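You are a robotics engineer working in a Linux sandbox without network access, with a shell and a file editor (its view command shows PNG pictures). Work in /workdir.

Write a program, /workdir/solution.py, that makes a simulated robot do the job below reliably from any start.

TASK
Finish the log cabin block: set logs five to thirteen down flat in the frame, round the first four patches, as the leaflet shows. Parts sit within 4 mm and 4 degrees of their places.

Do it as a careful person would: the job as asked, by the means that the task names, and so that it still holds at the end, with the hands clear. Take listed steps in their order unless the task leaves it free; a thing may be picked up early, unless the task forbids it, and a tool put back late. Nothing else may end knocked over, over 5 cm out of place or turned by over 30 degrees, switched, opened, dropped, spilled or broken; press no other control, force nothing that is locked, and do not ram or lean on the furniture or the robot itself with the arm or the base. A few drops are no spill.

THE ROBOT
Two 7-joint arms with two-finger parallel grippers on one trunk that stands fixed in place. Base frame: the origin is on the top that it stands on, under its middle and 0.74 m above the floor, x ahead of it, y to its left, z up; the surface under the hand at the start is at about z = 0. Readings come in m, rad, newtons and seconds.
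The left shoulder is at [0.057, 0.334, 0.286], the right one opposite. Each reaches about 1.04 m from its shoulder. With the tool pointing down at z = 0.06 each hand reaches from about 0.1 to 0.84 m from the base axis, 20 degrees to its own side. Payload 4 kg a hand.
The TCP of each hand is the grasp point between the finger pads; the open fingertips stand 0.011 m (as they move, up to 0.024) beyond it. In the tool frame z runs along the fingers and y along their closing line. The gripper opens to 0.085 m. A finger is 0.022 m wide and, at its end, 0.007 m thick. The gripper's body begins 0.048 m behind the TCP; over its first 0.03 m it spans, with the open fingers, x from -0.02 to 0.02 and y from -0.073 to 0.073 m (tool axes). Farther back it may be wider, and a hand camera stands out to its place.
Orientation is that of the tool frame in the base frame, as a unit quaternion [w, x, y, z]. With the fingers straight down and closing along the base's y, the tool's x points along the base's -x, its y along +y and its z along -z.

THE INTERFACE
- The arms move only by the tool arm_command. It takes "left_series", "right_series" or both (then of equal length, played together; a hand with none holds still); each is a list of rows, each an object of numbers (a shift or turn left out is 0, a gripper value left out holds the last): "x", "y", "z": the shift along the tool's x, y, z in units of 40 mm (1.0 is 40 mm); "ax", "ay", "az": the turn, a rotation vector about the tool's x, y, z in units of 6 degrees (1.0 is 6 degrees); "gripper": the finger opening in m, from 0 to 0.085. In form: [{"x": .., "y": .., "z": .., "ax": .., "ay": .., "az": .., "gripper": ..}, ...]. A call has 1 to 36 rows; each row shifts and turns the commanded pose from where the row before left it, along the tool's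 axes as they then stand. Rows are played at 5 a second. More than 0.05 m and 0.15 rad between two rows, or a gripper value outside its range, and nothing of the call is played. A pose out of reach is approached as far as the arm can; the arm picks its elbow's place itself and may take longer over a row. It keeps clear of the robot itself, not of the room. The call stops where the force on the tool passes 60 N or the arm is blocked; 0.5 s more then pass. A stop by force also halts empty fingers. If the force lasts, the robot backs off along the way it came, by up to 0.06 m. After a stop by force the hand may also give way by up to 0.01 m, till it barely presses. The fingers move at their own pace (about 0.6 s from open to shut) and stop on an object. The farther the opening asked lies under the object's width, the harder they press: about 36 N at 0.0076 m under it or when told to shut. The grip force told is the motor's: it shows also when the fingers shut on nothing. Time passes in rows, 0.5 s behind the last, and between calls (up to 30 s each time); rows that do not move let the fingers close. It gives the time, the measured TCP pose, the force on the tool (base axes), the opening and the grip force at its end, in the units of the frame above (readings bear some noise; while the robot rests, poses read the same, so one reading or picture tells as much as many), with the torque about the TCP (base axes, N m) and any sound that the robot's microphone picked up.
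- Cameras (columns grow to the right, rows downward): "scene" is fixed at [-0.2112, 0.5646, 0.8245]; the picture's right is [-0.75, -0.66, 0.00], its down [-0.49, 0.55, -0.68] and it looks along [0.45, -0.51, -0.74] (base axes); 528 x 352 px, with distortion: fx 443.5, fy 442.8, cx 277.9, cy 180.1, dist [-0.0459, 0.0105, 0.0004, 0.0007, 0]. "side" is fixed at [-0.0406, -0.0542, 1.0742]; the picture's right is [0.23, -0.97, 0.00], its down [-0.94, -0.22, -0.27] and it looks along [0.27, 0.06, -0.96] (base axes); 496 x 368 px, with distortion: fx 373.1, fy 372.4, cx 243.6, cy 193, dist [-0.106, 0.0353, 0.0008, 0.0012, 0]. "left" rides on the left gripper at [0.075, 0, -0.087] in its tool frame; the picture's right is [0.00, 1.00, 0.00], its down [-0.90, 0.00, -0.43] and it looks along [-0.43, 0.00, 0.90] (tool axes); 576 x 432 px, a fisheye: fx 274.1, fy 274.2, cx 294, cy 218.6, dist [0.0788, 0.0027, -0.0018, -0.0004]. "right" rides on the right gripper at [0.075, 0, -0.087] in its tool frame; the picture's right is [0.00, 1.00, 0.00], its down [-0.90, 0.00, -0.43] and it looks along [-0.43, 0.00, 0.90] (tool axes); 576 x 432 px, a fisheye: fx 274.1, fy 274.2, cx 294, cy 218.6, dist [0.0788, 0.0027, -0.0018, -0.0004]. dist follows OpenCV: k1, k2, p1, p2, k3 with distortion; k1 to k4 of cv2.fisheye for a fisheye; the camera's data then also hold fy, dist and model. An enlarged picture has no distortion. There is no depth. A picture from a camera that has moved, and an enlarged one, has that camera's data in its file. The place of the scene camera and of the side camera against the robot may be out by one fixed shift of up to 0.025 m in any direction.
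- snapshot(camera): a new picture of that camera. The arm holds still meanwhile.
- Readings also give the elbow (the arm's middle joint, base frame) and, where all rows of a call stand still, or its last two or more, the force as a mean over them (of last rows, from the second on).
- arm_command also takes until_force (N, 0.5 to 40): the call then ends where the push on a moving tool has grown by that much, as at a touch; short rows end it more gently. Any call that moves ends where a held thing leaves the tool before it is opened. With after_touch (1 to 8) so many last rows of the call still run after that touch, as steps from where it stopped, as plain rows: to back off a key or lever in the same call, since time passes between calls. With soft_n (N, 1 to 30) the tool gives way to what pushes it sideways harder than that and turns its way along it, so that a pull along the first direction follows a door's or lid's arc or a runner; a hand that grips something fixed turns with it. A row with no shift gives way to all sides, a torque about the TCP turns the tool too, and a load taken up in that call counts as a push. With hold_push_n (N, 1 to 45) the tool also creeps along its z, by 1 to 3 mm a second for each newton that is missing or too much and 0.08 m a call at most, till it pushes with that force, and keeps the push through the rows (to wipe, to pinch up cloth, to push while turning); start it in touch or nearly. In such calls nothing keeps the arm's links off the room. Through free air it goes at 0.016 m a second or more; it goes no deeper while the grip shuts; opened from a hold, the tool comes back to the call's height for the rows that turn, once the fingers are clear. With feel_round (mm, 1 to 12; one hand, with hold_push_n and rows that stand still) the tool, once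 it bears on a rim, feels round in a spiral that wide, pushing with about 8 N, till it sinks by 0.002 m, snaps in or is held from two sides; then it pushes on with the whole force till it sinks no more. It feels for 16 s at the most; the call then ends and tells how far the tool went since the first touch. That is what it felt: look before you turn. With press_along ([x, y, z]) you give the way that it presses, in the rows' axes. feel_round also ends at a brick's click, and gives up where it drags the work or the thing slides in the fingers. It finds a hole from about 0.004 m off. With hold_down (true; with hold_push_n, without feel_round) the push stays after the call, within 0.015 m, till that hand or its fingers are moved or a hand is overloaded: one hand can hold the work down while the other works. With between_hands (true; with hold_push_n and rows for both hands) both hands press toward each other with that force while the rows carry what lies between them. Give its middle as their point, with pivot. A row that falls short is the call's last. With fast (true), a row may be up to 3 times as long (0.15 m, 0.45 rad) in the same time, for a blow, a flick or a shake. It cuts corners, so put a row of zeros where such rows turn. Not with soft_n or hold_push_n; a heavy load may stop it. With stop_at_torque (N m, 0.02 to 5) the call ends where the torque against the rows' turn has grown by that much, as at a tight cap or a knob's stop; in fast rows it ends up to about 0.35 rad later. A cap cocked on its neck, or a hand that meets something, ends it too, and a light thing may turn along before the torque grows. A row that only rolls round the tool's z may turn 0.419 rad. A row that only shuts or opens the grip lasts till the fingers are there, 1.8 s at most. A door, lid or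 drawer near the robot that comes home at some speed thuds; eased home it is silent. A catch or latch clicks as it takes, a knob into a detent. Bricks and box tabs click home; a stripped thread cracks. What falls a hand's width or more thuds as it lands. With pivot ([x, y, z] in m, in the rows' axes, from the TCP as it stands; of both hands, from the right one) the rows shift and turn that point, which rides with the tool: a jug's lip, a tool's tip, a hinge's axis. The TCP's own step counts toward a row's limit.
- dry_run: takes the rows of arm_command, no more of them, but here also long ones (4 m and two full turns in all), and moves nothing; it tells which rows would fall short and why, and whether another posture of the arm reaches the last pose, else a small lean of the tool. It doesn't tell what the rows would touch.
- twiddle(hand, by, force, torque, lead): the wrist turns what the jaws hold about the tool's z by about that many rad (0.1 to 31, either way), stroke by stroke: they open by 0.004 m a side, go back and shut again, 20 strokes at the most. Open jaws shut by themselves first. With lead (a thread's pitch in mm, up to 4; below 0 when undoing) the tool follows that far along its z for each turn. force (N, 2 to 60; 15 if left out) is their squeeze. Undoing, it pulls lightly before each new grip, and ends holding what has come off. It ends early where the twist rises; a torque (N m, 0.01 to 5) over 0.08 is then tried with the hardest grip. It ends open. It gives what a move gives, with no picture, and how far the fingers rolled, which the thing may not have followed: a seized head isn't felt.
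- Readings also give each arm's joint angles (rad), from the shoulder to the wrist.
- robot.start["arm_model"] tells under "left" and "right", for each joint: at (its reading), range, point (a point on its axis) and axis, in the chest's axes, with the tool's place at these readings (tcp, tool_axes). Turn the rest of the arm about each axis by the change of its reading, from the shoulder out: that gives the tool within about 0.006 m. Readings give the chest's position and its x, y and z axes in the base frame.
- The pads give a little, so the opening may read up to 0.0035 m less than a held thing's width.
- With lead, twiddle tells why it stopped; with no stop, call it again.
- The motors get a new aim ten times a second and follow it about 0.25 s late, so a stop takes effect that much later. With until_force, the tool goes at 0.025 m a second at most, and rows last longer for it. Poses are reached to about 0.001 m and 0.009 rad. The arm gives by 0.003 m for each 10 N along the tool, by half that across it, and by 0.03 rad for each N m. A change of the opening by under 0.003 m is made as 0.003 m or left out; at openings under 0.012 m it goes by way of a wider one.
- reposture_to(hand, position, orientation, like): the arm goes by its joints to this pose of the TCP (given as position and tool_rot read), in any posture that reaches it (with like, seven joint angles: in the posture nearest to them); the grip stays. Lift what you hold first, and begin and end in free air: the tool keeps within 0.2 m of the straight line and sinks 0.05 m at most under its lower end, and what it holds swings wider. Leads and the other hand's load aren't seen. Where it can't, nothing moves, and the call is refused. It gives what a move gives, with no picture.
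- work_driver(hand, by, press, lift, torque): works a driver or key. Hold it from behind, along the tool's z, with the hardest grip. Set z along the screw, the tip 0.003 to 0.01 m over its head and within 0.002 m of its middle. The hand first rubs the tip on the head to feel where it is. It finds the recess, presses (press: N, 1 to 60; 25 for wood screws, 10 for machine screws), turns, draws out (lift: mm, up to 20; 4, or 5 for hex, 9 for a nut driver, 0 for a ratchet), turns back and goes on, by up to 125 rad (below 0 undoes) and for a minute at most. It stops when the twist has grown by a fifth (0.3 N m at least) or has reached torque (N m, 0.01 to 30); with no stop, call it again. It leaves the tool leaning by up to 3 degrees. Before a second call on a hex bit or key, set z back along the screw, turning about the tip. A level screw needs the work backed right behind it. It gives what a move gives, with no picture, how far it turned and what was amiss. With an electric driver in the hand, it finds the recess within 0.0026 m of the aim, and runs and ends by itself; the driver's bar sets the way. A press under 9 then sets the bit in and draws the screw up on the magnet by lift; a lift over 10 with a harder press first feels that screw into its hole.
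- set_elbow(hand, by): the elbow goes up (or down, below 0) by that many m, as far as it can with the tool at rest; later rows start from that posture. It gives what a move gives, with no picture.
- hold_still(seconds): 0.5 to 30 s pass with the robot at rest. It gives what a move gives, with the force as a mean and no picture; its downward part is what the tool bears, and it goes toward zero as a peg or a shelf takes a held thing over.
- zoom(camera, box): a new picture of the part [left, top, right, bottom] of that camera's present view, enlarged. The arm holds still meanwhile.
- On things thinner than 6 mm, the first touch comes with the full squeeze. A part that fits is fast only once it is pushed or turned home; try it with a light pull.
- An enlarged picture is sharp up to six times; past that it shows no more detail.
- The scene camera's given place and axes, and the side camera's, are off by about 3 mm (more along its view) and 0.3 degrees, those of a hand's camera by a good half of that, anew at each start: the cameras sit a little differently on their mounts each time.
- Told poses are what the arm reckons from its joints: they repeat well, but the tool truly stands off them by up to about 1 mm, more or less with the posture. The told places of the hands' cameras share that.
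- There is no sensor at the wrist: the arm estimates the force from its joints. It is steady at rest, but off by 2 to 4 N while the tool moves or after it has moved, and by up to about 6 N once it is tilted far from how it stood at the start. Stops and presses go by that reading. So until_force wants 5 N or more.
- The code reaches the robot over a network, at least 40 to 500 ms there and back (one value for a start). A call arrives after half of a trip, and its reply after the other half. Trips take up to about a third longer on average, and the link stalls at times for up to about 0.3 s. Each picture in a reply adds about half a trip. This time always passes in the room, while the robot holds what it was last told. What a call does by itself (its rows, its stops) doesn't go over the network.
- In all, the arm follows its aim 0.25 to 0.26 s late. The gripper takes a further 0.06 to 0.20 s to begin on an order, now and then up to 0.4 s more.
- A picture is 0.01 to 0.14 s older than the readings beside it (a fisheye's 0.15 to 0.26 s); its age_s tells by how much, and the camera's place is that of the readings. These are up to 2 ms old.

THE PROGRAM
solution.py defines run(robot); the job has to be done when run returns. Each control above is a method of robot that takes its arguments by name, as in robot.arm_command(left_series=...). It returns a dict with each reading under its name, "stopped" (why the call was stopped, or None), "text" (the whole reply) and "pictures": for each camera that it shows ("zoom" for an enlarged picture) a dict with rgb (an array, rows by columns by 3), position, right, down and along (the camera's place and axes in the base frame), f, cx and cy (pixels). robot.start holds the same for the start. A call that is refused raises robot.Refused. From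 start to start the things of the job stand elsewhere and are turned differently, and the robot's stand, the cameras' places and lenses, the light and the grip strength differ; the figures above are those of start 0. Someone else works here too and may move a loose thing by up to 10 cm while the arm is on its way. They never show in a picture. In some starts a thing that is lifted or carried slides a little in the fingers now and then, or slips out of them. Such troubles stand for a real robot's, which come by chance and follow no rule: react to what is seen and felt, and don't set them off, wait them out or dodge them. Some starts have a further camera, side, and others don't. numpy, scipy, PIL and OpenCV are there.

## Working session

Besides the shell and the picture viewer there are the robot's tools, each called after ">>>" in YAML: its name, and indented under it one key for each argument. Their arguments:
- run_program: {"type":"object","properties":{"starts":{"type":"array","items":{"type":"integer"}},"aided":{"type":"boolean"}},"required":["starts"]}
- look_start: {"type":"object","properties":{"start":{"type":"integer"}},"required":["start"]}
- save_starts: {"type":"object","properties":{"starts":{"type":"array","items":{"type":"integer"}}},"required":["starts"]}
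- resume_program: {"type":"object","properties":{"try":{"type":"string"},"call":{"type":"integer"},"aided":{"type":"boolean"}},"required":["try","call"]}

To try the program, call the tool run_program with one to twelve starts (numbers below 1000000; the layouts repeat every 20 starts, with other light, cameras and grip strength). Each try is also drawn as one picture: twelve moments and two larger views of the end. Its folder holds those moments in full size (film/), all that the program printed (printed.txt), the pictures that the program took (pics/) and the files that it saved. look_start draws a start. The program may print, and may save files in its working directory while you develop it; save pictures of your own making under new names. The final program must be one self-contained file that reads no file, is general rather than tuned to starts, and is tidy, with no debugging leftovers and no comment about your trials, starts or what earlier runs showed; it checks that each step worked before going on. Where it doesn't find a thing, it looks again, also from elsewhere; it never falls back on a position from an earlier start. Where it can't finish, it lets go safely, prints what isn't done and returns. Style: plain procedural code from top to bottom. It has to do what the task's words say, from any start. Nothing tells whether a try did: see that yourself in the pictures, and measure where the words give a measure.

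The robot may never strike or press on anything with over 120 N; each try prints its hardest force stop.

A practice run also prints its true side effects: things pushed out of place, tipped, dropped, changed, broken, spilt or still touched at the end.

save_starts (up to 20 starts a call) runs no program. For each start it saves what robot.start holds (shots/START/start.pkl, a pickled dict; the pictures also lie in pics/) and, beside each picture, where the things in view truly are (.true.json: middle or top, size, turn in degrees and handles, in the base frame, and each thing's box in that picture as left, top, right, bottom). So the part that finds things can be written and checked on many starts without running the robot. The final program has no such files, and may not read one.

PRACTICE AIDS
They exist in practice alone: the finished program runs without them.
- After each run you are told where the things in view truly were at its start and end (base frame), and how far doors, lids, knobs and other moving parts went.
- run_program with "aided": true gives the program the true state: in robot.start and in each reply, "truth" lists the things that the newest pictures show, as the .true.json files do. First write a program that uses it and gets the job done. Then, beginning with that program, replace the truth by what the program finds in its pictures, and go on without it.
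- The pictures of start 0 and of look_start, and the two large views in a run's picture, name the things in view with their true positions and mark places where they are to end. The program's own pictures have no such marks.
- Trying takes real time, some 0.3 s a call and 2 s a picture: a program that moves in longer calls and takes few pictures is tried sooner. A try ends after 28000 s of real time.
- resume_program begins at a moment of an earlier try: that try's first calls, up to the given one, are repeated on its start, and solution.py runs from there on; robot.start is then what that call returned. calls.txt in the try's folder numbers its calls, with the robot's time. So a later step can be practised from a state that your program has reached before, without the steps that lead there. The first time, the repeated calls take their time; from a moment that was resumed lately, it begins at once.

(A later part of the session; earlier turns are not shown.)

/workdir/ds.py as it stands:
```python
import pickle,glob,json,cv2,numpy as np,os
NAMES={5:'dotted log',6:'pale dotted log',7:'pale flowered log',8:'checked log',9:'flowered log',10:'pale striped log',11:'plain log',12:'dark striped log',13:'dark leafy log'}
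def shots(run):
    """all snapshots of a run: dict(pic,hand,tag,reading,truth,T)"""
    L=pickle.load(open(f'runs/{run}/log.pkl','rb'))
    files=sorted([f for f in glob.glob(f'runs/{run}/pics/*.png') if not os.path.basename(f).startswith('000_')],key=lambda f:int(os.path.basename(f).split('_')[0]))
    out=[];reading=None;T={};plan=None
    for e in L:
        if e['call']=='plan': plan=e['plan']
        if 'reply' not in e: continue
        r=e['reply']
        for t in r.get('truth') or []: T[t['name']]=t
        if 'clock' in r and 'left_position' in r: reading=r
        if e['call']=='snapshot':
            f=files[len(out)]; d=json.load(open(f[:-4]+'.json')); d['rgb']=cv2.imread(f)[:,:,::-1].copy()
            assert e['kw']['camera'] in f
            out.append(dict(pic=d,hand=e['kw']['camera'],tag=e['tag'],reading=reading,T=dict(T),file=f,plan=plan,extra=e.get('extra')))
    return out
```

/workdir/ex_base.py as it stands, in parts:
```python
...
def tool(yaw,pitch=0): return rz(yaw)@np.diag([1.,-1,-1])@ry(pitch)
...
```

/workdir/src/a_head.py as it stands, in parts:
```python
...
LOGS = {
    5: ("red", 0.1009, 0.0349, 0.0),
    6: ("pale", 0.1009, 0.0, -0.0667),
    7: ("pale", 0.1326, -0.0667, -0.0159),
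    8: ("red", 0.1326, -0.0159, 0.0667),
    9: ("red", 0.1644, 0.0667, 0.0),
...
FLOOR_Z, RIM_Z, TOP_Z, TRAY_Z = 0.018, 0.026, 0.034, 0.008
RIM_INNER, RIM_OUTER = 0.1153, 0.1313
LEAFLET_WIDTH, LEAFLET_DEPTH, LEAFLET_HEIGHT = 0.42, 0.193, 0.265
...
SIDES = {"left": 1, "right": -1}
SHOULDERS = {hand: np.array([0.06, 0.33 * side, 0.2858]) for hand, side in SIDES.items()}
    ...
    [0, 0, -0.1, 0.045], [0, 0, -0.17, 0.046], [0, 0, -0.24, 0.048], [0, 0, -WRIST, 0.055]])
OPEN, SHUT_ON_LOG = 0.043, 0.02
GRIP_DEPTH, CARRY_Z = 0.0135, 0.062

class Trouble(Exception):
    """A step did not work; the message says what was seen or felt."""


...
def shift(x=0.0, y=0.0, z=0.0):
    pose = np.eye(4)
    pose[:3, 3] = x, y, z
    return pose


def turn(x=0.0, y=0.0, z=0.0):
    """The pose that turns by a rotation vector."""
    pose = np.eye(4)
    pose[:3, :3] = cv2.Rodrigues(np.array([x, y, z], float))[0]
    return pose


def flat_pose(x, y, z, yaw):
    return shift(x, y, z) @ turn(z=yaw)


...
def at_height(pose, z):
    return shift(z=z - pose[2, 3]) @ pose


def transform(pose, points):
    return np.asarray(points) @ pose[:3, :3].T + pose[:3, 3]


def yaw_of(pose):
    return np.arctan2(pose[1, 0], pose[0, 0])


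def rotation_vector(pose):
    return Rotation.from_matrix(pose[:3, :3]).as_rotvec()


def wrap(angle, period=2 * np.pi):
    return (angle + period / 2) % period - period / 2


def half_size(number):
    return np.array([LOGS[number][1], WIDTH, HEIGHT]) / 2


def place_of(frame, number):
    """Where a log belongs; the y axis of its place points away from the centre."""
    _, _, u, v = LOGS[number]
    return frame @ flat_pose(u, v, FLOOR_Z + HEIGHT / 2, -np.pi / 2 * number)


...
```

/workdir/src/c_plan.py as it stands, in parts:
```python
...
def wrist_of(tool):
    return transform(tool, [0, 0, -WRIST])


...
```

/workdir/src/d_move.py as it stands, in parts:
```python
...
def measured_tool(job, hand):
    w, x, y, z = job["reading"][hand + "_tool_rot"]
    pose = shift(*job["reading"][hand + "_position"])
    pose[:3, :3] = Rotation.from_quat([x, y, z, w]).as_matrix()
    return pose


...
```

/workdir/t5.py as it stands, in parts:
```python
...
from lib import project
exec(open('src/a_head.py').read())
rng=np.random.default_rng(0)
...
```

View /workdir/v/a.png

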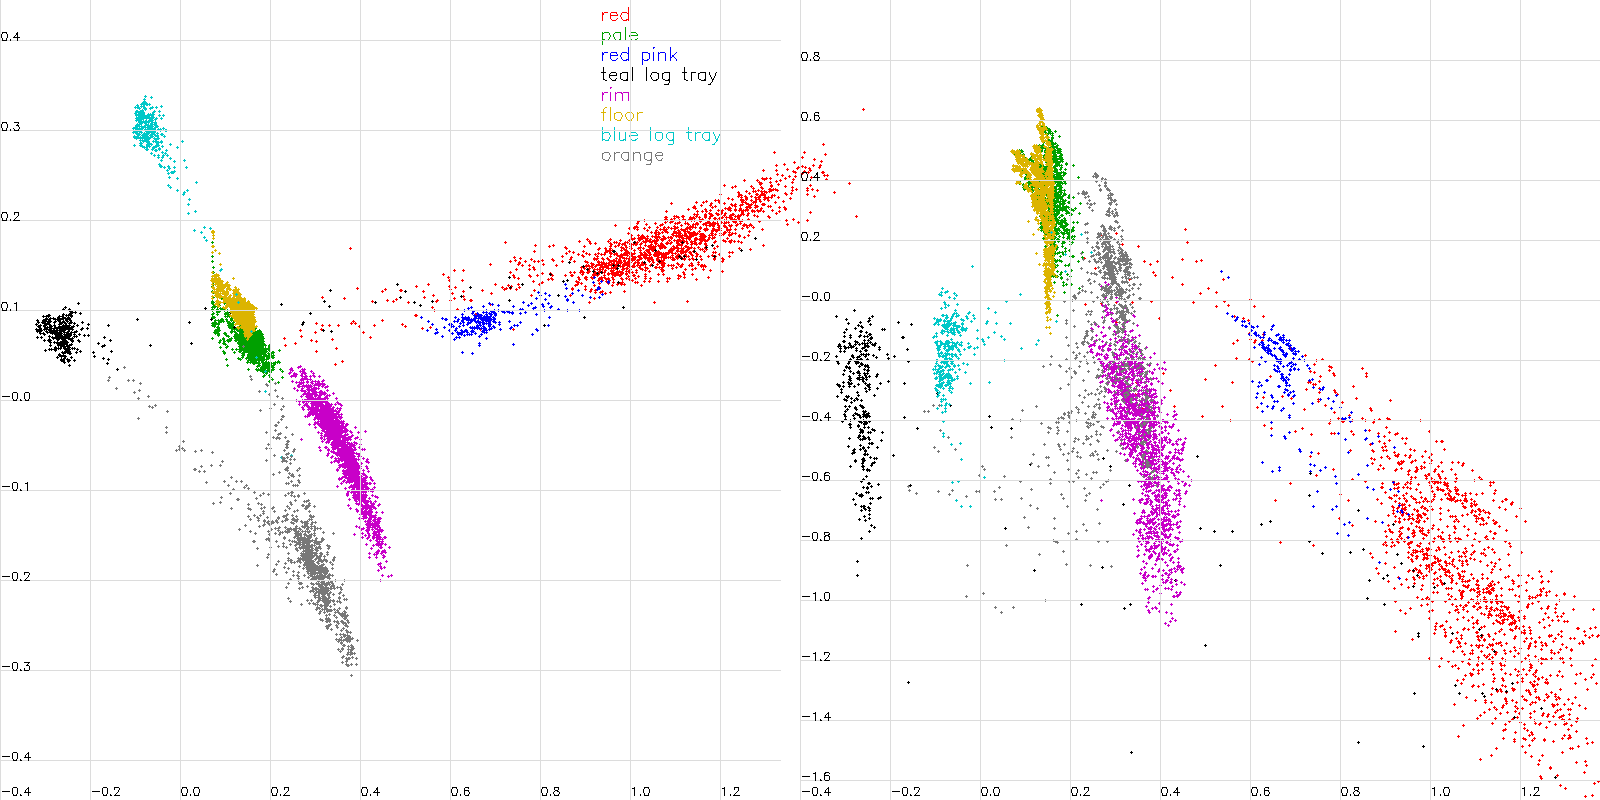

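```bash
cd /workdir && cat > src/b_see.py <<'E'


# ---------------------------------------------------------------- pictures

def ramp(values, low, high):
    return np.clip((values - low) / (high - low), 0, 1)


def blur(image, sigma):
    return cv2.GaussianBlur(image, (0, 0), sigma)


def grow(mask, pixels):
    return cv2.dilate(mask.astype(np.uint8), np.ones((2 * pixels + 1, 2 * pixels + 1), np.uint8)) > 0


def sample(image, pixels):
    """An image's values at a table of pixels, 0 outside it."""
    return cv2.remap(image, pixels.astype(np.float32), None, cv2.INTER_LINEAR)


def project(view, points, camera=None):
    """The pixels at which a fisheye view shows points."""
    x, y, z = np.moveaxis(transform(inv(view["camera"] if camera is None else camera), points), -1, 0)
    radius = np.sqrt(x * x + y * y) + 1e-9
    angle = np.minimum(np.arctan2(radius, z), 1.6)
    scale = angle * np.polyval([*view["dist"][::-1], 1], angle * angle) / radius
    return np.stack([view["f"] * x * scale + view["cx"], view["fy"] * y * scale + view["cy"]], axis=-1)


def box_edges(half, spacing):
    """Short pieces of a box's edges: their middles, their extents and the normals of their two faces."""
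    pieces = []
    for axis, sign_a, sign_b in itertools.product(range(3), (-1, 1), (-1, 1)):
        face_a, face_b = sign_a * np.eye(3)[axis - 2], sign_b * np.eye(3)[axis - 1]
        count = int(2 * half[axis] / spacing) + 1
        extent = np.cross(face_a, face_b) * 2 * half[axis] / count
        pieces += [((face_a + face_b) * half + (index - (count - 1) / 2) * extent, extent, face_a, face_b)
                   for index in range(count)]
    return np.array(pieces).transpose(1, 0, 2)


def covered_by(view, boxes):
    """The part of a view that boxes cover."""
    mask = np.zeros(view["seen"].shape, np.uint8)
    for pose, half in boxes:
        outline = project(view, transform(pose, box_edges(half, 0.008)[0]))
        cv2.fillConvexPoly(mask, cv2.convexHull(outline.round().astype(np.int32)), 1)
    return mask > 0


def covered_by_arms(job, view):
    mask = np.zeros(view["tones"].shape[:2], np.uint8)
    for hand, shoulder in SHOULDERS.items():
        joints = [shoulder * [1, 1, 0], shoulder, job["reading"][hand + "_elbow"], wrist_of(job["aim"][hand])]
        if hand != view["hand"]:
            joints.append(job["aim"][hand][:3, 3])
        points = np.vstack([np.linspace(start, end, 12) for start, end in zip(joints, joints[1:])])
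        for point, pixel in zip(transform(inv(view["camera"]), points), project(view, points)):
            if point[2] > 0.08:
                cv2.circle(mask, tuple(pixel.astype(int).tolist()), int(0.052 * view["f"] / norm(point)), 1, -1)
    return mask > 0


def make_view(job, hand, picture):
    """A picture's camera and soft masks of its colours, judged against the green table."""
    told = shift(*picture["position"])
    told[:3, :3] = Rotation.from_matrix(np.transpose([picture[key] for key in ("right", "down", "along")])).as_matrix()
    red, green, blue = np.log(blur(picture["rgb"].astype(np.float32), 0.8) + 4).transpose(2, 0, 1)
    tones = np.dstack([red + blue - 2 * green, red - blue, green])
    if hand not in job["table"]:
        job["table"][hand] = np.median(tones[(tones[..., 0] < -0.14) & (green > 4.2)], axis=0)
    tones -= job["table"][hand]
    view = {key: picture[key] for key in ("f", "fy", "cx", "cy", "dist")}
    view.update(hand=hand, told=told, camera=told @ job["mount"][hand], tones=tones)
    purple, warm, light = tones.transpose(2, 0, 1)
    black = (light < -0.7) & (abs(blur(purple, 1.5) - 0.24) < 0.16) & (blur(warm, 1.5) < 0.25)
    view["seen"] = ~grow(~grow(~black, 2), 5) & ~covered_by_arms(job, view)
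    view["red"] = ramp(purple, 0.38, 0.58)
    neutral = ramp(purple, 0.07, 0.17) * (1 - view["red"])
    view["pale"] = neutral * ramp(warm, -0.22, -0.1) * ramp(warm, 0.27, 0.19) * ramp(light, -0.8, -0.5)
    view["brown"] = ramp(purple, 0.12, 0.24) * (1 - view["red"]) * ramp(warm, 0.14, 0.26)
    view["orange"] = ramp(purple, 0.22, 0.16) * ramp(warm, 0.15, 0.3)
    view["table"] = ramp(purple, 0.16, 0.08) * ramp(abs(warm), 0.2, 0.1)
    view["tray"] = ramp(warm, -0.15, -0.25)
    return view


def look(job, hand):
    job["reading"] = job["robot"].hold_still(seconds=0.5)
    return make_view(job, hand, job["robot"].snapshot(camera=hand)["pictures"][hand])
E
cat > off.py <<'E'
import ds,time,sys,pickle
for f in('a_head','b_see','b_find','c_plan'):
    try: exec(open(f'src/{f}.py').read())
    except FileNotFoundError: pass
exec(open('src/d_move.py').read())
np.set_printoptions(precision=2,suppress=True,linewidth=170)
NAMES=ds.NAMES
def tp(t): return flat_pose(*t['centre'],np.radians(t['yaw']))
def newjob(): return dict(table={},mount={h:np.eye(4) for h in SIDES},aim={},logs={},laid=[],rng=np.random.default_rng(0))
def view_of(job,s):
    job['reading']=s['reading']
    for h in SIDES: job['aim'][h]=measured_tool(job,h)
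    v=make_view(job,s['hand'],s['pic']); v['rgb']=s['pic']['rgb']; return v
def show(ims,cols=3,out='v/a.png',scale=1):
    ims=[np.ascontiguousarray(i) for i in ims]
    while len(ims)%cols: ims.append(ims[0]*0)
    im=np.vstack([np.hstack(ims[i:i+cols]) for i in range(0,len(ims),cols)])
    if scale!=1: im=cv2.resize(im,None,fx=scale,fy=scale,interpolation=cv2.INTER_AREA)
    cv2.imwrite(out,im[:,:,::-1])
def classes(v):
    c={'red':(255,0,0),'pale':(255,255,255),'brown':(130,60,20),'orange':(255,200,0),'table':(0,150,0),'tray':(0,80,255)}
    im=sum(v[k][...,None]*np.array(x) for k,x in c.items()).clip(0,255)
    im[~v['seen']]=im[~v['seen']]*.3+np.array([70,0,90])
    return im.astype(np.uint8)
def draw(v,pose,half,col,im=None):
    im=v['rgb'].copy() if im is None else im
    m,e,a,b=box_edges(half,0.004); eye=transform(inv(pose),v['camera'][:3,3])
    vis=(((eye-m)*a).sum(1)>0)|(((eye-m)*b).sum(1)>0)
    for p in project(v,transform(pose,m[vis])): cv2.circle(im,tuple((p*16).round().astype(int).tolist()),10,col,-1,cv2.LINE_AA,4)
    return im
RUNS=['010_start40','010_start41','010_start43','010_start44','010_start46','010_start47']
E
cat > t7.py <<'E'
exec(open('off.py').read())
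ims=[]
for run,tags in [('010_start40',['survey','7 hover']),('010_start41',['6 over','10 lifted']),('010_start44',['8 hover','11 entry']),('010_start47',['9 pregrip','13 entry']),('010_start46',['survey'])]:
    S=ds.shots(run); job=newjob()
    for s in S[:2]: view_of(job,s)
    for t in tags:
        s=[s for s in S if s['tag']==t][-1]; t0=time.time(); v=view_of(job,s); ims.append(classes(v))
print(time.time()-t0)
show(ims)
E
python3 t7.py
```

```text
0.04889822006225586
```

View /workdir/v/a.png

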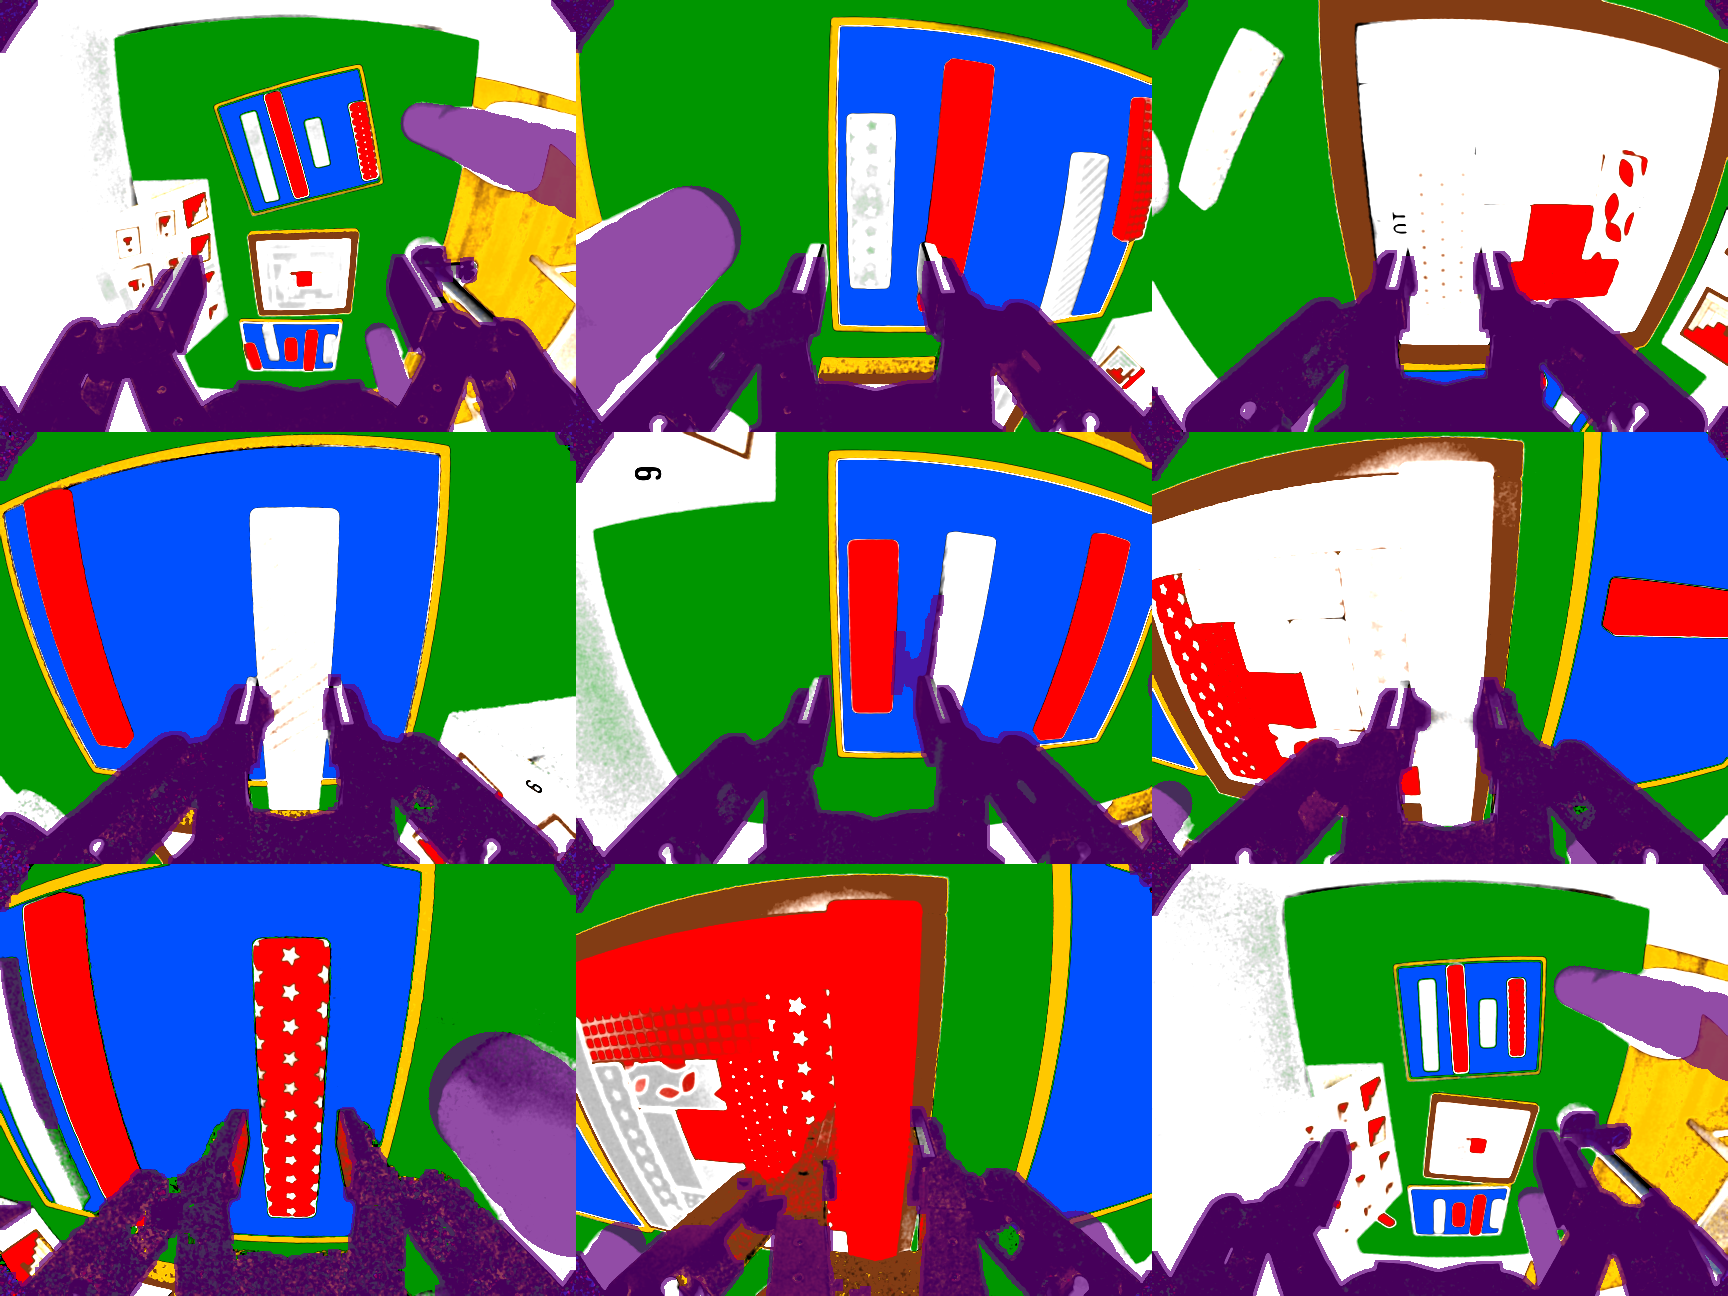

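```bash
cd /workdir && cat > t7.py <<'E'
exec(open('off.py').read())
ims=[]
S=ds.shots('010_start44'); job=newjob()
for s in S[:2]: view_of(job,s)
for t in ['cal','8 hover','11 entry']:
    s=[s for s in S if s['tag']==t][-1]; v=view_of(job,s); h=s['hand']; w=s['reading'][h+'_width']; tool=job['aim'][h]
    boxes=[]
    for side in(-1,1):
        boxes+=[(tool@shift(0,side*(w/2+0.0045),0.003),np.array([0.012,0.0055,0.021])),
                (tool@shift(0,side*(w/2+0.012),-0.037),np.array([0.019,0.019,0.019])),
                (tool@shift(0,side*(w/2+0.035),-0.05),np.array([0.019,0.02,0.022]))]
    boxes.append((tool@shift(z=-0.07),np.array([0.02,0.073,0.022])))
    m=covered_by(v,boxes)
    im=(255*(v['rgb']/255.)**.6).astype(np.uint8); im[m&grow(~m,1)]=(255,255,0); ims.append(im)
show(ims)
E
python3 t7.py
```

```text
(no output)
```

View /workdir/v/a.png

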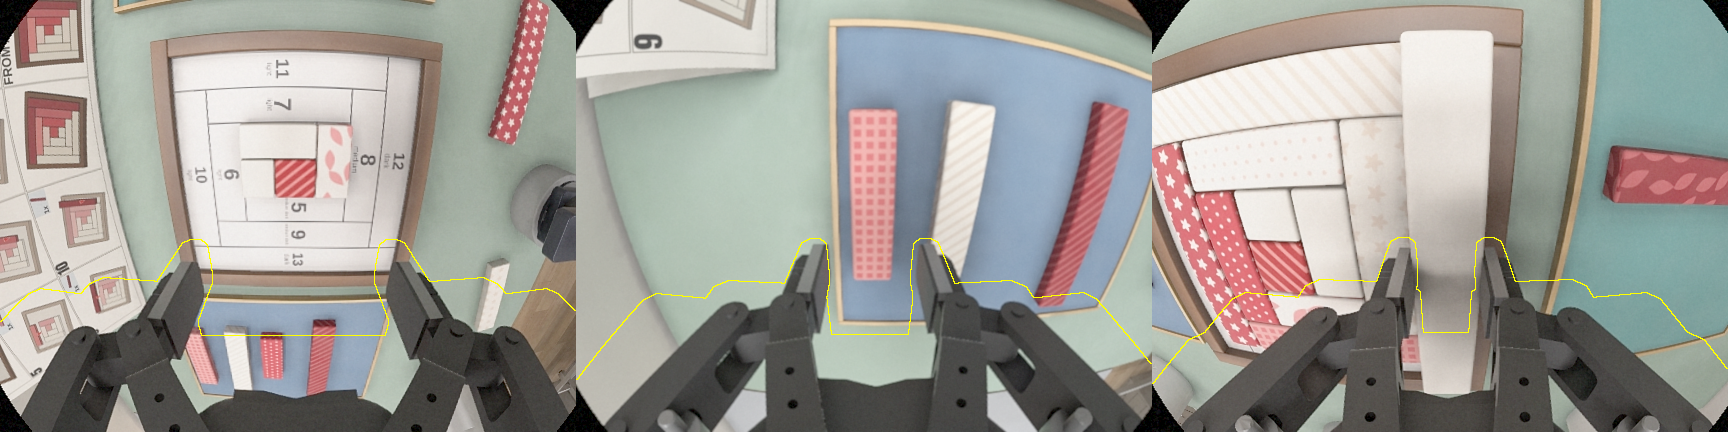

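```bash
cd /workdir && cat > t7.py <<'E'
exec(open('off.py').read())
ims=[]
S=ds.shots('010_start44'); job=newjob()
for s in S[:2]: view_of(job,s)
for t in ['cal','8 hover','11 entry']:
    s=[s for s in S if s['tag']==t][-1]; v=view_of(job,s); h=s['hand']; w=s['reading'][h+'_width']; tool=job['aim'][h]
    boxes=[]
    tip=0.0237-0.0127*(w/0.085)**3
    for side in(-1,1):
        finger=tool@shift(0,side*w/2,tip)
        boxes+=[(finger@shift(0,side*0.004,-0.019),np.array([0.012,0.005,0.02])),
                (finger@shift(0,side*0.014,-0.075),np.array([0.018,0.016,0.024])),
                (finger@shift(0,side*0.03,-0.078)@turn(x=side*0.75),np.array([0.016,0.014,0.04]))]
    boxes.append((tool@shift(z=-0.085),np.array([0.02,0.073,0.022])))
    m=covered_by(v,boxes)
    im=(255*(v['rgb']/255.)**.6).astype(np.uint8); im[m&grow(~m,1)]=(255,255,0); ims.append(im)
show([i[216:] for i in ims])
E
python3 t7.py
```

```text
(no output)
```

View /workdir/v/a.png

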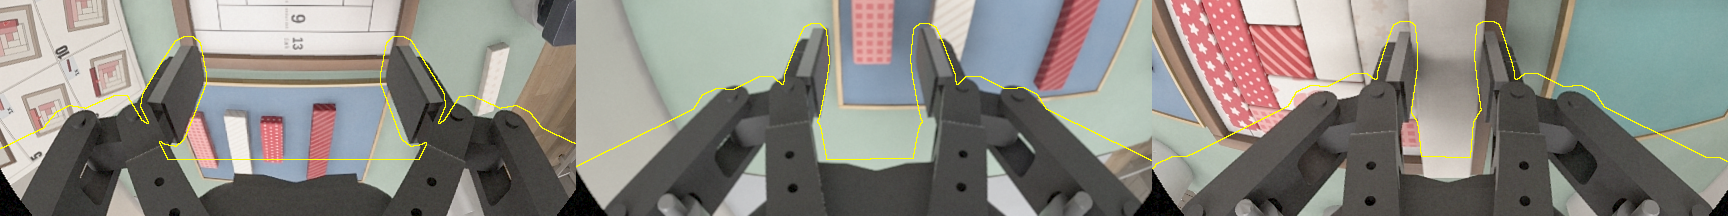

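```bash
cd /workdir && python3 - <<'E'
s=open('src/b_see.py').read()
old=s[s.index('def covered_by(view'):s.index('def look(')]
new='''def covered_by(view, boxes):
    """The part of a view that boxes cover."""
    mask = np.zeros(view["tones"].shape[:2], np.uint8)
    for pose, half in boxes:
        outline = project(view, transform(pose, box_edges(half, 0.008)[0]))
        cv2.fillConvexPoly(mask, cv2.convexHull(outline.round().astype(np.int32)), 1)
    return mask > 0


def unhidden(job, view):
    """The part of a view that is inside the lens's circle and not behind the gripper or an arm."""
    tool, opening = job["aim"][view["hand"]], job["reading"][view["hand"] + "_width"]
    gripper = [(tool @ shift(z=-0.085), np.array([0.02, 0.073, 0.022]))]
    for side in (-1, 1):
        tip = tool @ shift(0, side * opening / 2, fingertip(opening))
        gripper += [(tip @ shift(0, side * 0.0045, -0.019), np.array([0.012, 0.0055, 0.02])),
                    (tip @ shift(0, side * 0.014, -0.075), np.array([0.018, 0.016, 0.024])),
                    (tip @ shift(0, side * 0.03, -0.078) @ turn(x=side * 0.75), np.array([0.016, 0.014, 0.04]))]
    hidden = covered_by(view, gripper).astype(np.uint8)
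    for hand, shoulder in SHOULDERS.items():
        joints = [shoulder * [1, 1, 0], shoulder, job["reading"][hand + "_elbow"], wrist_of(job["aim"][hand])]
        if hand != view["hand"]:
            joints.append(job["aim"][hand][:3, 3])
        points = np.vstack([np.linspace(start, end, 12) for start, end in zip(joints, joints[1:])])
        for point, pixel in zip(transform(inv(view["camera"]), points), project(view, points)):
            if point[2] > 0.08:
                cv2.circle(hidden, tuple(pixel.astype(int).tolist()), int(0.052 * view["f"] / norm(point)), 1, -1)
    rows, columns = np.indices(hidden.shape)
    return (hidden == 0) & (np.hypot(columns - view["cx"], rows - view["cy"]) < 1.13 * view["f"])


def make_view(job, hand, picture):
    """A picture's camera and soft masks of its colours, judged against the green table."""
    told = shift(*picture["position"])
    axes = np.transpose([picture[key] for key in ("right", "down", "along")])
    told[:3, :3] = Rotation.from_matrix(axes).as_matrix()
    red, green, blue = np.log(blur(picture["rgb"].astype(np.float32), 0.8) + 4).transpose(2, 0, 1)
    tones = np.dstack([red + blue - 2 * green, red - blue, green])
    if hand not in job["table"]:
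        job["table"][hand] = np.median(tones[(tones[..., 0] < -0.14) & (green > 4.2)], axis=0)
    view = {key: picture[key] for key in ("f", "fy", "cx", "cy", "dist")}
    view.update(hand=hand, told=told, camera=told @ job["mount"][hand], tones=tones - job["table"][hand])
    purple, warm, light = view["tones"].transpose(2, 0, 1)
    view["seen"] = unhidden(job, view)
    view["red"] = ramp(purple, 0.38, 0.58)
    view["pale"] = (ramp(purple, 0.06, 0.14) * (1 - view["red"])
                    * ramp(warm, -0.22, -0.1) * ramp(warm, 0.27, 0.19) * ramp(light, -0.8, -0.5))
    view["brown"] = ramp(purple, 0.12, 0.24) * (1 - view["red"]) * ramp(warm, 0.14, 0.26)
    view["orange"] = ramp(purple, 0.22, 0.16) * ramp(warm, 0.15, 0.3)
    view["table"] = ramp(purple, 0.14, 0.06) * ramp(abs(warm), 0.2, 0.1)
    view["tray"] = ramp(warm, -0.15, -0.25)
    return view


'''
open('src/b_see.py','w').write(s.replace(old,new))
s=open('src/a_head.py').read()
s=s.replace('''def half_size(number):''','''def fingertip(opening):
    """How far the fingertips stand beyond the TCP."""
    return 0.0237 - 0.0127 * (opening / 0.085) ** 3


def half_size(number):''')
s=s.replace("OPEN, SHUT_ON_LOG","CAMERA_MOUNT = np.array([[0, -0.9014, -0.4329, 0.075], [1, 0, 0, 0], [0, -0.4329, 0.9014, -0.087], [0, 0, 0, 1]])\nOPEN, SHUT_ON_LOG")
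s=s.replace('''

class Trouble''','''
# Maps of the table as seen from above.
CELL = 0.003
MAP = np.stack(np.meshgrid(np.arange(-0.1, 0.85, CELL), np.arange(-0.8, 0.7, CELL), indexing="ij"), axis=-1)


class Trouble''')
s=s.replace('''def flat_pose(''','''def moved(pose, step):
    """A pose shifted and turned in its own axes by six numbers."""
    return pose @ shift(*step[:3]) @ turn(*step[3:])


def flat_pose(''')
open('src/a_head.py','w').write(s)
E
cat > src/b_find.py <<'E'


# ---------------------------------------------------------------- finding things on the table

def from_above(views, images, z):
    """A map of the plane at height z, each cell from the nearest view that sees it; 0 where none does."""
    cells = np.dstack([MAP, np.full(MAP.shape[:2], z)])
    merged, nearest = np.zeros(MAP.shape[:2], np.float32), np.full(MAP.shape[:2], np.inf)
    for view, image in zip(views, images):
        pixels = project(view, cells)
        distance = norm(cells - view["camera"][:3, 3], axis=-1)
        better = (sample(view["seen"].astype(np.float32), pixels) > 0.99) & (distance < nearest)
        merged[better], nearest[better] = sample(image, pixels)[better], distance[better]
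    return merged


def pattern_scores(layer, rectangles, yaw):
    """For each cell of a map, the weighted means over rectangles (x, y, half x, half y, weight) round it."""
    reach = int(max(np.hypot(abs(x) + half_x, abs(y) + half_y) for x, y, half_x, half_y, _ in rectangles) / CELL) + 1
    along, across = np.tensordot(turn(z=-yaw)[:2, :2], np.mgrid[-reach:reach + 1, -reach:reach + 1] * CELL, 1)
    kernel = 0
    for x, y, half_x, half_y, weight in rectangles:
        inside = ramp(half_x - abs(along - x), -CELL / 2, CELL / 2) * ramp(half_y - abs(across - y), -CELL / 2, CELL / 2)
        kernel = kernel + weight * inside / inside.sum()
    return cv2.filter2D(layer, -1, kernel, borderType=cv2.BORDER_CONSTANT)


def best_match(layer, rectangles, degrees, z=0.0):
    """The best score of a pattern on a map, and its pose."""
    best = -np.inf, None
    for yaw in np.radians(degrees):
        scores = pattern_scores(layer, rectangles, yaw)
        if scores.max() > best[0]:
            best = scores.max(), flat_pose(*MAP[np.unravel_index(scores.argmax(), scores.shape)], z, yaw)
    return best


def find_frame(views):
    """The frame, roughly: a brown ring, turned so that the pink patch is toward its y. None if unseen."""
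    layer = from_above(views, [2 * view["brown"] - 1 for view in views], RIM_Z)
    ring = []
    for distance, weight in ((0.105, -1 / 16), (0.1233, 1 / 8), (0.145, -1 / 16)):
        for side in (-1, 1):
            ring += [(side * distance, 0, 0.006, 0.1, weight), (0, side * distance, 0.1, 0.006, weight)]
    score, frame = best_match(layer, ring, range(0, 90, 2))
    if score < 0.55:
        return None
    purple = from_above(views, [view["tones"][..., 0].copy() for view in views], TOP_Z)

    def pinkness(pose):
        x, y, _ = transform(inv(pose), np.dstack([MAP, purple * 0])).transpose(2, 0, 1)
        return purple[(abs(x + 0.016) < 0.03) & (abs(y - 0.035) < 0.009)].mean()

    return max((frame @ turn(z=quarter * np.pi / 2) for quarter in range(4)), key=pinkness)


def find_leaflet(views):
    """The middle of the leaflet's lower edge, x toward its back. None if unseen."""
    layer = from_above(views, [1 - 2 * np.maximum(view["table"], view["tray"]) for view in views], 0)
    half = LEAFLET_WIDTH / 2
    edge = [(0.012, 0, 0.012, half, 0.3), (-0.009, 0, 0.009, half, -0.3)]
    for side in (-1, 1):
        edge += [(0.012, side * (half - 0.015), 0.012, 0.015, 0.1), (0.012, side * (half + 0.015), 0.012, 0.015, -0.1)]
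    score, leaflet = best_match(layer * (MAP[..., 0] > 0.35), edge, range(-24, 25, 2))
    return leaflet if score > 0.45 else None


def find_walls(views):
    """The x of the back wall and the y of the right wall, where the table ends."""
    table = MAP[~grow(from_above(views, [view["table"] for view in views], 0) < 0.5, 2)]
    return np.percentile(table[:, 0], 99.5), np.percentile(table[:, 1], 0.5)


def log_evidence(job, view, number):
    """For each pixel, +1 where only a loose log explains its colour, -1 where this log cannot be."""
    colour = LOGS[number][0]
    alike = [(place_of(job["frame"], other), half_size(other))
             for other in job["laid"] if other != number and LOGS[other][0] == colour]
    if colour == "red":
        alike.append((job["frame"] @ shift(-0.0159, 0.0159, TOP_Z), np.array([0.0346, 0.0346, 0.001])))
    else:
        alike.append((job["frame"] @ shift(z=RIM_Z), np.array([RIM_INNER, RIM_INNER, 0.008])))
    slope = np.arctan2(LEAFLET_HEIGHT, LEAFLET_DEPTH)
    alike.append((job["leaflet"] @ turn(y=-slope) @ shift(0.165), np.array([0.165, LEAFLET_WIDTH / 2, 0.003])))
    evidence = 2 * view[colour] - 1
    return np.where(grow(covered_by(view, alike), 2), np.minimum(evidence, 0), evidence) * view["seen"]


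def find_log(job, views, number):
    """How well the best bar of a log's colour and length fits (1 at most), and its rough pose."""
    layer = from_above(views, [log_evidence(job, view, number) for view in views], 0.02)
    half = LOGS[number][1] / 2
    bar = [(0, 0, half, 0.009, 0.2)]
    for side in (-1, 1):
        bar += [(side * (half - 0.012), 0, 0.008, 0.009, 0.15), (side * (half + 0.014), 0, 0.008, 0.009, -0.15),
                (0, side * 0.028, half, 0.005, -0.1)]
    return best_match(layer, bar, range(0, 180, 4), z=0.014)
E
cat > t8.py <<'E'
exec(open('off.py').read())
import glob,os
for run in RUNS:
    S=ds.shots(run); job=newjob(); V=[view_of(job,s) for s in S[:2]]; T=S[1]['T']
    t0=time.time(); job['frame']=F=find_frame(V); t1=time.time(); job['leaflet']=L=find_leaflet(V); t2=time.time(); W=find_walls(V)
    Ft=at_height(tp(T['block frame']),0); Lt=at_height(tp(T['log cabin leaflet']),0)@turn(z=np.pi/2)@shift(-0.0965)
    e=lambda A,B,p=2*np.pi: np.r_[(inv(A)@B)[:2,3]*1e3,np.degrees(wrap(yaw_of(inv(A)@B),p))].round().astype(int).tolist()
    print(run,'frame',e(Ft,F),'leaflet',L is not None and e(Lt,L),'walls',np.array(W),round(t1-t0,1),round(t2-t1,1))
    out=[]
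    for n in LOGS:
        sc,P=find_log(job,V,n); out.append(f'{n}:{sc:.2f}{e(tp(T[NAMES[n]]),P,np.pi)}')
    print('  ',' '.join(out),round(time.time()-t2,1))
E
python3 t8.py
```

```text
010_start40 frame [3, 0, 0] leaflet [0, -2, 0] walls [ 0.73 -0.52] 0.7 0.4
   5:1.00[-1, -2, 1] 6:1.00[3, 3, 0] 7:0.99[2, -4, 0] 8:1.00[0, 2, -1] 9:0.96[-5, 4, -1] 10:0.97[4, -2, -3] 11:0.99[5, 0, 1] 12:1.00[1, 0, -1] 13:1.00[5, 1, 2] 5.2
010_start41 frame [2, 2, 0] leaflet [2, 0, 0] walls [ 0.72 -0.59] 0.6 0.4
   5:1.00[2, 1, -2] 6:1.00[3, 2, 5] 7:0.85[-3, 3, 11] 8:1.00[-2, 0, 1] 9:0.99[1, 1, -2] 10:1.00[0, -1, 0] 11:0.99[5, 2, 2] 12:1.00[-1, 1, -1] 13:1.00[3, 0, -1] 5.2
010_start43 frame [2, -2, 0] leaflet [0, 3, 0] walls [ 0.67 -0.47] 0.6 0.4
   5:1.00[1, -3, 1] 6:1.00[2, 4, -3] 7:1.00[2, -4, -1] 8:1.00[-2, -1, 1] 9:0.99[3, 4, -1] 10:1.00[0, -2, 0] 11:0.99[3, 1, -2] 12:1.00[0, -1, -1] 13:1.00[1, 0, 0] 5.1
010_start44 frame [1, 2, 0] leaflet [-1, 0, -1] walls [ 0.73 -0.59] 0.6 0.4
   5:1.00[0, 0, -1] 6:1.00[0, -1, -5] 7:1.00[3, -7, -2] 8:1.00[1, 0, 1] 9:0.99[3, 2, 0] 10:0.99[0, 2, 0] 11:1.00[4, 1, 1] 12:1.00[0, 0, -1] 13:1.00[1, 0, 2] 5.1
010_start46 frame [-2, -1, 1] leaflet [1, 2, 0] walls [ 0.68 -0.52] 0.6 0.4
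   5:1.00[-4, -3, 1] 6:1.00[0, 3, 3] 7:0.96[-4, -5, 0] 8:0.99[5, 4, 2] 9:0.99[0, 1, 1] 10:1.00[-2, -2, 0] 11:0.99[3, -1, 0] 12:1.00[-2, -1, -1] 13:1.00[0, 3, 2] 5.2
010_start47 frame [1, -1, -91] leaflet [-1, 1, -1] walls [ 0.67 -0.57] 0.6 0.4
   5:0.99[3, -1, -6] 6:1.00[2, -3, -4] 7:1.00[-6, 4, 0] 8:0.99[3, 3, 1] 9:0.97[1, -1, 1] 10:1.00[-1, 1, 0] 11:1.00[1, 2, 1] 12:0.99[-1, -1, -1] 13:1.00[3, -2, -2] 5.1
```

```bash
cd /workdir && python3 - <<'E'
s=open('src/b_find.py').read()
a=s.index('def find_frame'); b=s.index('def find_leaflet')
s=s[:a]+'''def find_frame(views):
    """The frame's brown ring, roughly and at any quarter turn. None if unseen."""
    layer = from_above(views, [2 * view["brown"] - 1 for view in views], RIM_Z)
    ring = []
    for distance, weight in ((0.105, -1 / 16), (0.1233, 1 / 8), (0.145, -1 / 16)):
        for side in (-1, 1):
            ring += [(side * distance, 0, 0.006, 0.1, weight), (0, side * distance, 0.1, 0.006, weight)]
    score, frame = best_match(layer, ring, range(0, 90, 2))
    return frame if score > 0.55 else None


'''+s[b:]
s=s.replace('view["table"] for view in views], 0) < 0.5, 2)]','view["table"] for view in views], 0) < 0.8, 2)]').replace('99.5','99.9').replace('0.5)\n\n\ndef log_ev','0.1)\n\n\ndef log_ev')
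open('src/b_find.py','w').write(s)
E
cat > src/b_fit.py <<'E'


# ---------------------------------------------------------------- measuring the frame

def frame_marks():
    """Points on the frame's outer printed lines and on its rim's edge, their outward normals, and which are lines."""
    marks = [(transform(turn(z=quarter * np.pi / 2), [distance, along, z]), turn(z=quarter * np.pi / 2)[:3, 0], is_line)
             for distance, reach, z, is_line in ((OUTER_LINE, 0.076, FLOOR_Z, True), (RIM_OUTER, 0.12, RIM_Z, False))
             for quarter in range(4) for along in np.linspace(-reach, reach, 31)]
    return map(np.array, zip(*marks))


def match_marks(view, camera, frame, boxes, reach):
    """The marks that a view shows within reach pixels of where they are due, with their pixels and normals."""
    points, outward, is_line = frame_marks()
    pixels = project(view, transform(frame, points), camera)
    along = project(view, transform(frame, points + 0.001 * np.cross(outward, [0, 0, 1])), camera) - pixels
    normals = along[:, ::-1] * [1, -1] / norm(along, axis=1, keepdims=True)
    offsets = np.arange(-reach - 3, reach + 3.1, 0.25)
    profiles = sample(view["tones"], pixels[:, None] + normals[:, None] * offsets[:, None])
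    light, brownness = profiles[..., 2], profiles[..., 0] + profiles[..., 1]
    ridge = np.minimum(light[:, :-24], light[:, 24:]) - light[:, 12:-12]
    step = (brownness[:, 8:-16] - brownness[:, 16:-8]) / 3
    response = np.where(is_line[:, None], ridge, step)
    peak = response.argmax(axis=1)
    found = pixels + normals * offsets[12 + peak, None]
    free = view["seen"] & ~grow(covered_by(view, boxes), 3)
    facing_away = np.sum((transform(inv(frame), camera[:3, 3]) - points) * outward, axis=1) < 0
    due = (sample(free.astype(np.float32), pixels[None])[0] > 0.99) & (is_line | facing_away)
    good = due & (response.max(axis=1) > 0.05) & (peak > 0) & (peak < response.shape[1] - 1)
    return points[good], found[good], normals[good], due.sum()


def fit_frame(views, frame, boxes, mount_spread=1e-6):
    """Fits the frame's marks in views from one hand, and the camera's mount too if it is given room.

    Gives the frame, the change to the mount and the share of the marks that agree.
    """
    spread = np.r_[0.02, 0.02, 0.0005, 0.002, 0.002, 0.1, np.full(3, mount_spread), np.full(3, 1.7 * mount_spread)]
    unknowns = np.zeros(12)

    def poses(values):
        return moved(frame, (values * spread)[:6]), moved(np.eye(4), (values * spread)[6:])

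    def misses(values):
        pose, mount = poses(values)
        gaps = [np.sum((project(view, transform(pose, points), view["camera"] @ mount) - found) * normals, axis=1)
                for view, (points, found, normals, _) in zip(views, matches) if len(points)]
        return np.concatenate([*gaps, values])

    for reach in (10, 5, 2):
        pose, mount = poses(unknowns)
        matches = [match_marks(view, view["camera"] @ mount, pose, boxes, reach) for view in views]
        fit = least_squares(misses, unknowns, loss="soft_l1", f_scale=reach / 8)
        unknowns = fit.x
    return *poses(unknowns), np.sum(abs(fit.fun[:-12]) < 1) / max(sum(match[3] for match in matches), 40)


def with_pink_patch_toward_y(view, frame):
    patch = [[x, y, TOP_Z] for x in np.linspace(-0.047, 0.015, 32) for y in np.linspace(0.025, 0.047, 12)]
    turned = [frame @ turn(z=quarter * np.pi / 2) for quarter in range(4)]
    return max(turned, key=lambda pose: sample(view["tones"], project(view, transform(pose, [patch])))[..., 0].std())
E
sed -i 's/^RIM_INNER, RIM_OUTER = 0.1153, 0.1313/OUTER_LINE, RIM_INNER, RIM_OUTER = 0.0823, 0.1153, 0.1313/' src/a_head.py
sed -i "s/'b_find','c_plan'/'b_find','b_fit','c_plan'/" off.py
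cat >> off.py <<'E'
def err(A,B,p=2*np.pi):
    D=inv(A)@B
    if p<4 and D[0,0]<0: D=D@turn(z=np.pi)
    return np.r_[D[:3,3]*1e3,np.degrees(rotation_vector(D))]
def setup(run):
    S=ds.shots(run); job=newjob(); V=[view_of(job,s) for s in S[:2]]
    job['frame']=find_frame(V); job['leaflet']=find_leaflet(V); job['walls']=find_walls(V); job['cal']={}
    for h in SIDES:
        C=[view_of(job,s) for s in S if s['tag']=='cal' and s['hand']==h]
        F,M,q=fit_frame(C,job['frame'],[],0.002); job['mount'][h]=M
        C=[view_of(job,s) for s in S if s['tag']=='cal' and s['hand']==h]
        job['frame']=F=with_pink_patch_toward_y(C[0],F); job['cal'][h]=F,q,C
    return S,job
E
cat > t9.py <<'E'
exec(open('off.py').read())
for run in RUNS:
    t0=time.time(); S,job=setup(run); T=S[1]['T']; Ft=at_height(tp(T['block frame']),0)
    for h in SIDES:
        F,q,C=job['cal'][h]
        print(run,h[0],len(C),err(Ft,F),'mount',err(np.eye(4),job['mount'][h]),round(q,2))
        print('     single',*[err(F,fit_frame([c],F,[])[0])[:3] for c in C])
print(time.time()-t0)
E
python3 t9.py
```

```text
010_start40 l 3 [-0.41 -0.07 -0.01  0.02  0.02  0.09] mount [-0.09 -0.86 -1.34 -0.11  0.03  0.01] 1.0
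     single [-0.09 -0.02 -0.02] [ 0.06  0.08 -0.03] [ 0.01 -0.08  0.11]
010_start40 r 3 [-0.2  -0.18  0.    0.02 -0.01  0.09] mount [-0.39  1.13  1.24 -0.21 -0.05 -0.01] 1.0
     single [ 0.03 -0.05  0.12] [-0.02  0.08 -0.02] [-0.03 -0.06 -0.01]
010_start41 l 3 [-0.1   0.62 -0.03  0.02  0.05  0.01] mount [ 0.16 -0.09 -1.58 -0.04  0.01  0.  ] 0.99
     single [-0.03 -0.11 -0.03] [-0.04  0.14 -0.06] [ 0.13 -0.09  0.11]
010_start41 r 3 [-0.12  1.2  -0.07  0.03 -0.1   0.02] mount [ 0.87  0.38 -2.15 -0.24  0.07  0.01] 0.98
     single [ 0.01 -0.03  0.15] [-0.01  0.06  0.09] [-0.07 -0.04 -0.19]
010_start43 l 3 [ 0.22  0.02 -0.01  0.03  0.02 -0.27] mount [ 1.41 -0.27 -0.35 -0.08  0.02  0.  ] 1.0
     single [-0.   -0.02 -0.11] [-0.02  0.01  0.22] [ 0.03 -0.03 -0.04]
010_start43 r 3 [ 0.61  0.47 -0.05  0.12  0.05 -0.27] mount [ 0.41  0.38 -2.04 -0.14  0.05  0.02] 0.99
     single [ 0.   -0.05  0.16] [ 0.01  0.02 -0.33] [ 0.03 -0.05  0.18]
010_start44 l 3 [-0.29  0.4  -0.04  0.01 -0.06 -0.47] mount [-0.55  1.15 -1.32 -0.01 -0.2  -0.02] 1.0
     single [-0.06 -0.06  0.24] [-0.04  0.04  0.05] [ 0.03  0.01 -0.37]
010_start44 r 3 [-0.64  0.67  0.01 -0.   -0.03 -0.35] mount [ 0.34 -0.97  1.35 -0.02 -0.11 -0.03] 1.0
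     single [-0.02 -0.07  0.07] [0.1  0.05 0.04] [-0.04 -0.   -0.03]
010_start46 l 3 [ 0.02 -0.49  0.    0.04  0.06  0.11] mount [ 0.99  1.91  0.28 -0.11  0.02  0.01] 0.99
     single [ 0.03  0.11 -0.06] [ 0.04 -0.13 -0.05] [-0.07  0.06  0.03]
010_start46 r 3 [-0.16 -0.21  0.04  0.04  0.08  0.32] mount [ 2.22 -2.54  2.75 -0.09 -0.01 -0.01] 0.99
     single [ 0.07 -0.02  0.09] [-0.11  0.06 -0.07] [-0.02 -0.09 -0.04]
010_start47 l 3 [ 0.9   0.06  0.01  0.11  0.12 -0.06] mount [ 0.93  0.39  0.76 -0.12  0.04  0.01] 1.0
     single [-0.    0.06 -0.12] [ 0.04 -0.05  0.09] [-0.04  0.03 -0.01]
010_start47 r 3 [0.51 0.14 0.04 0.12 0.13 0.1 ] mount [-1.23  0.05  1.98 -0.09 -0.11 -0.02] 1.0
     single [ 0.02 -0.1  -0.08] [ 0.1   0.06 -0.02] [-0.04  0.03  0.05]
2.897094488143921
```

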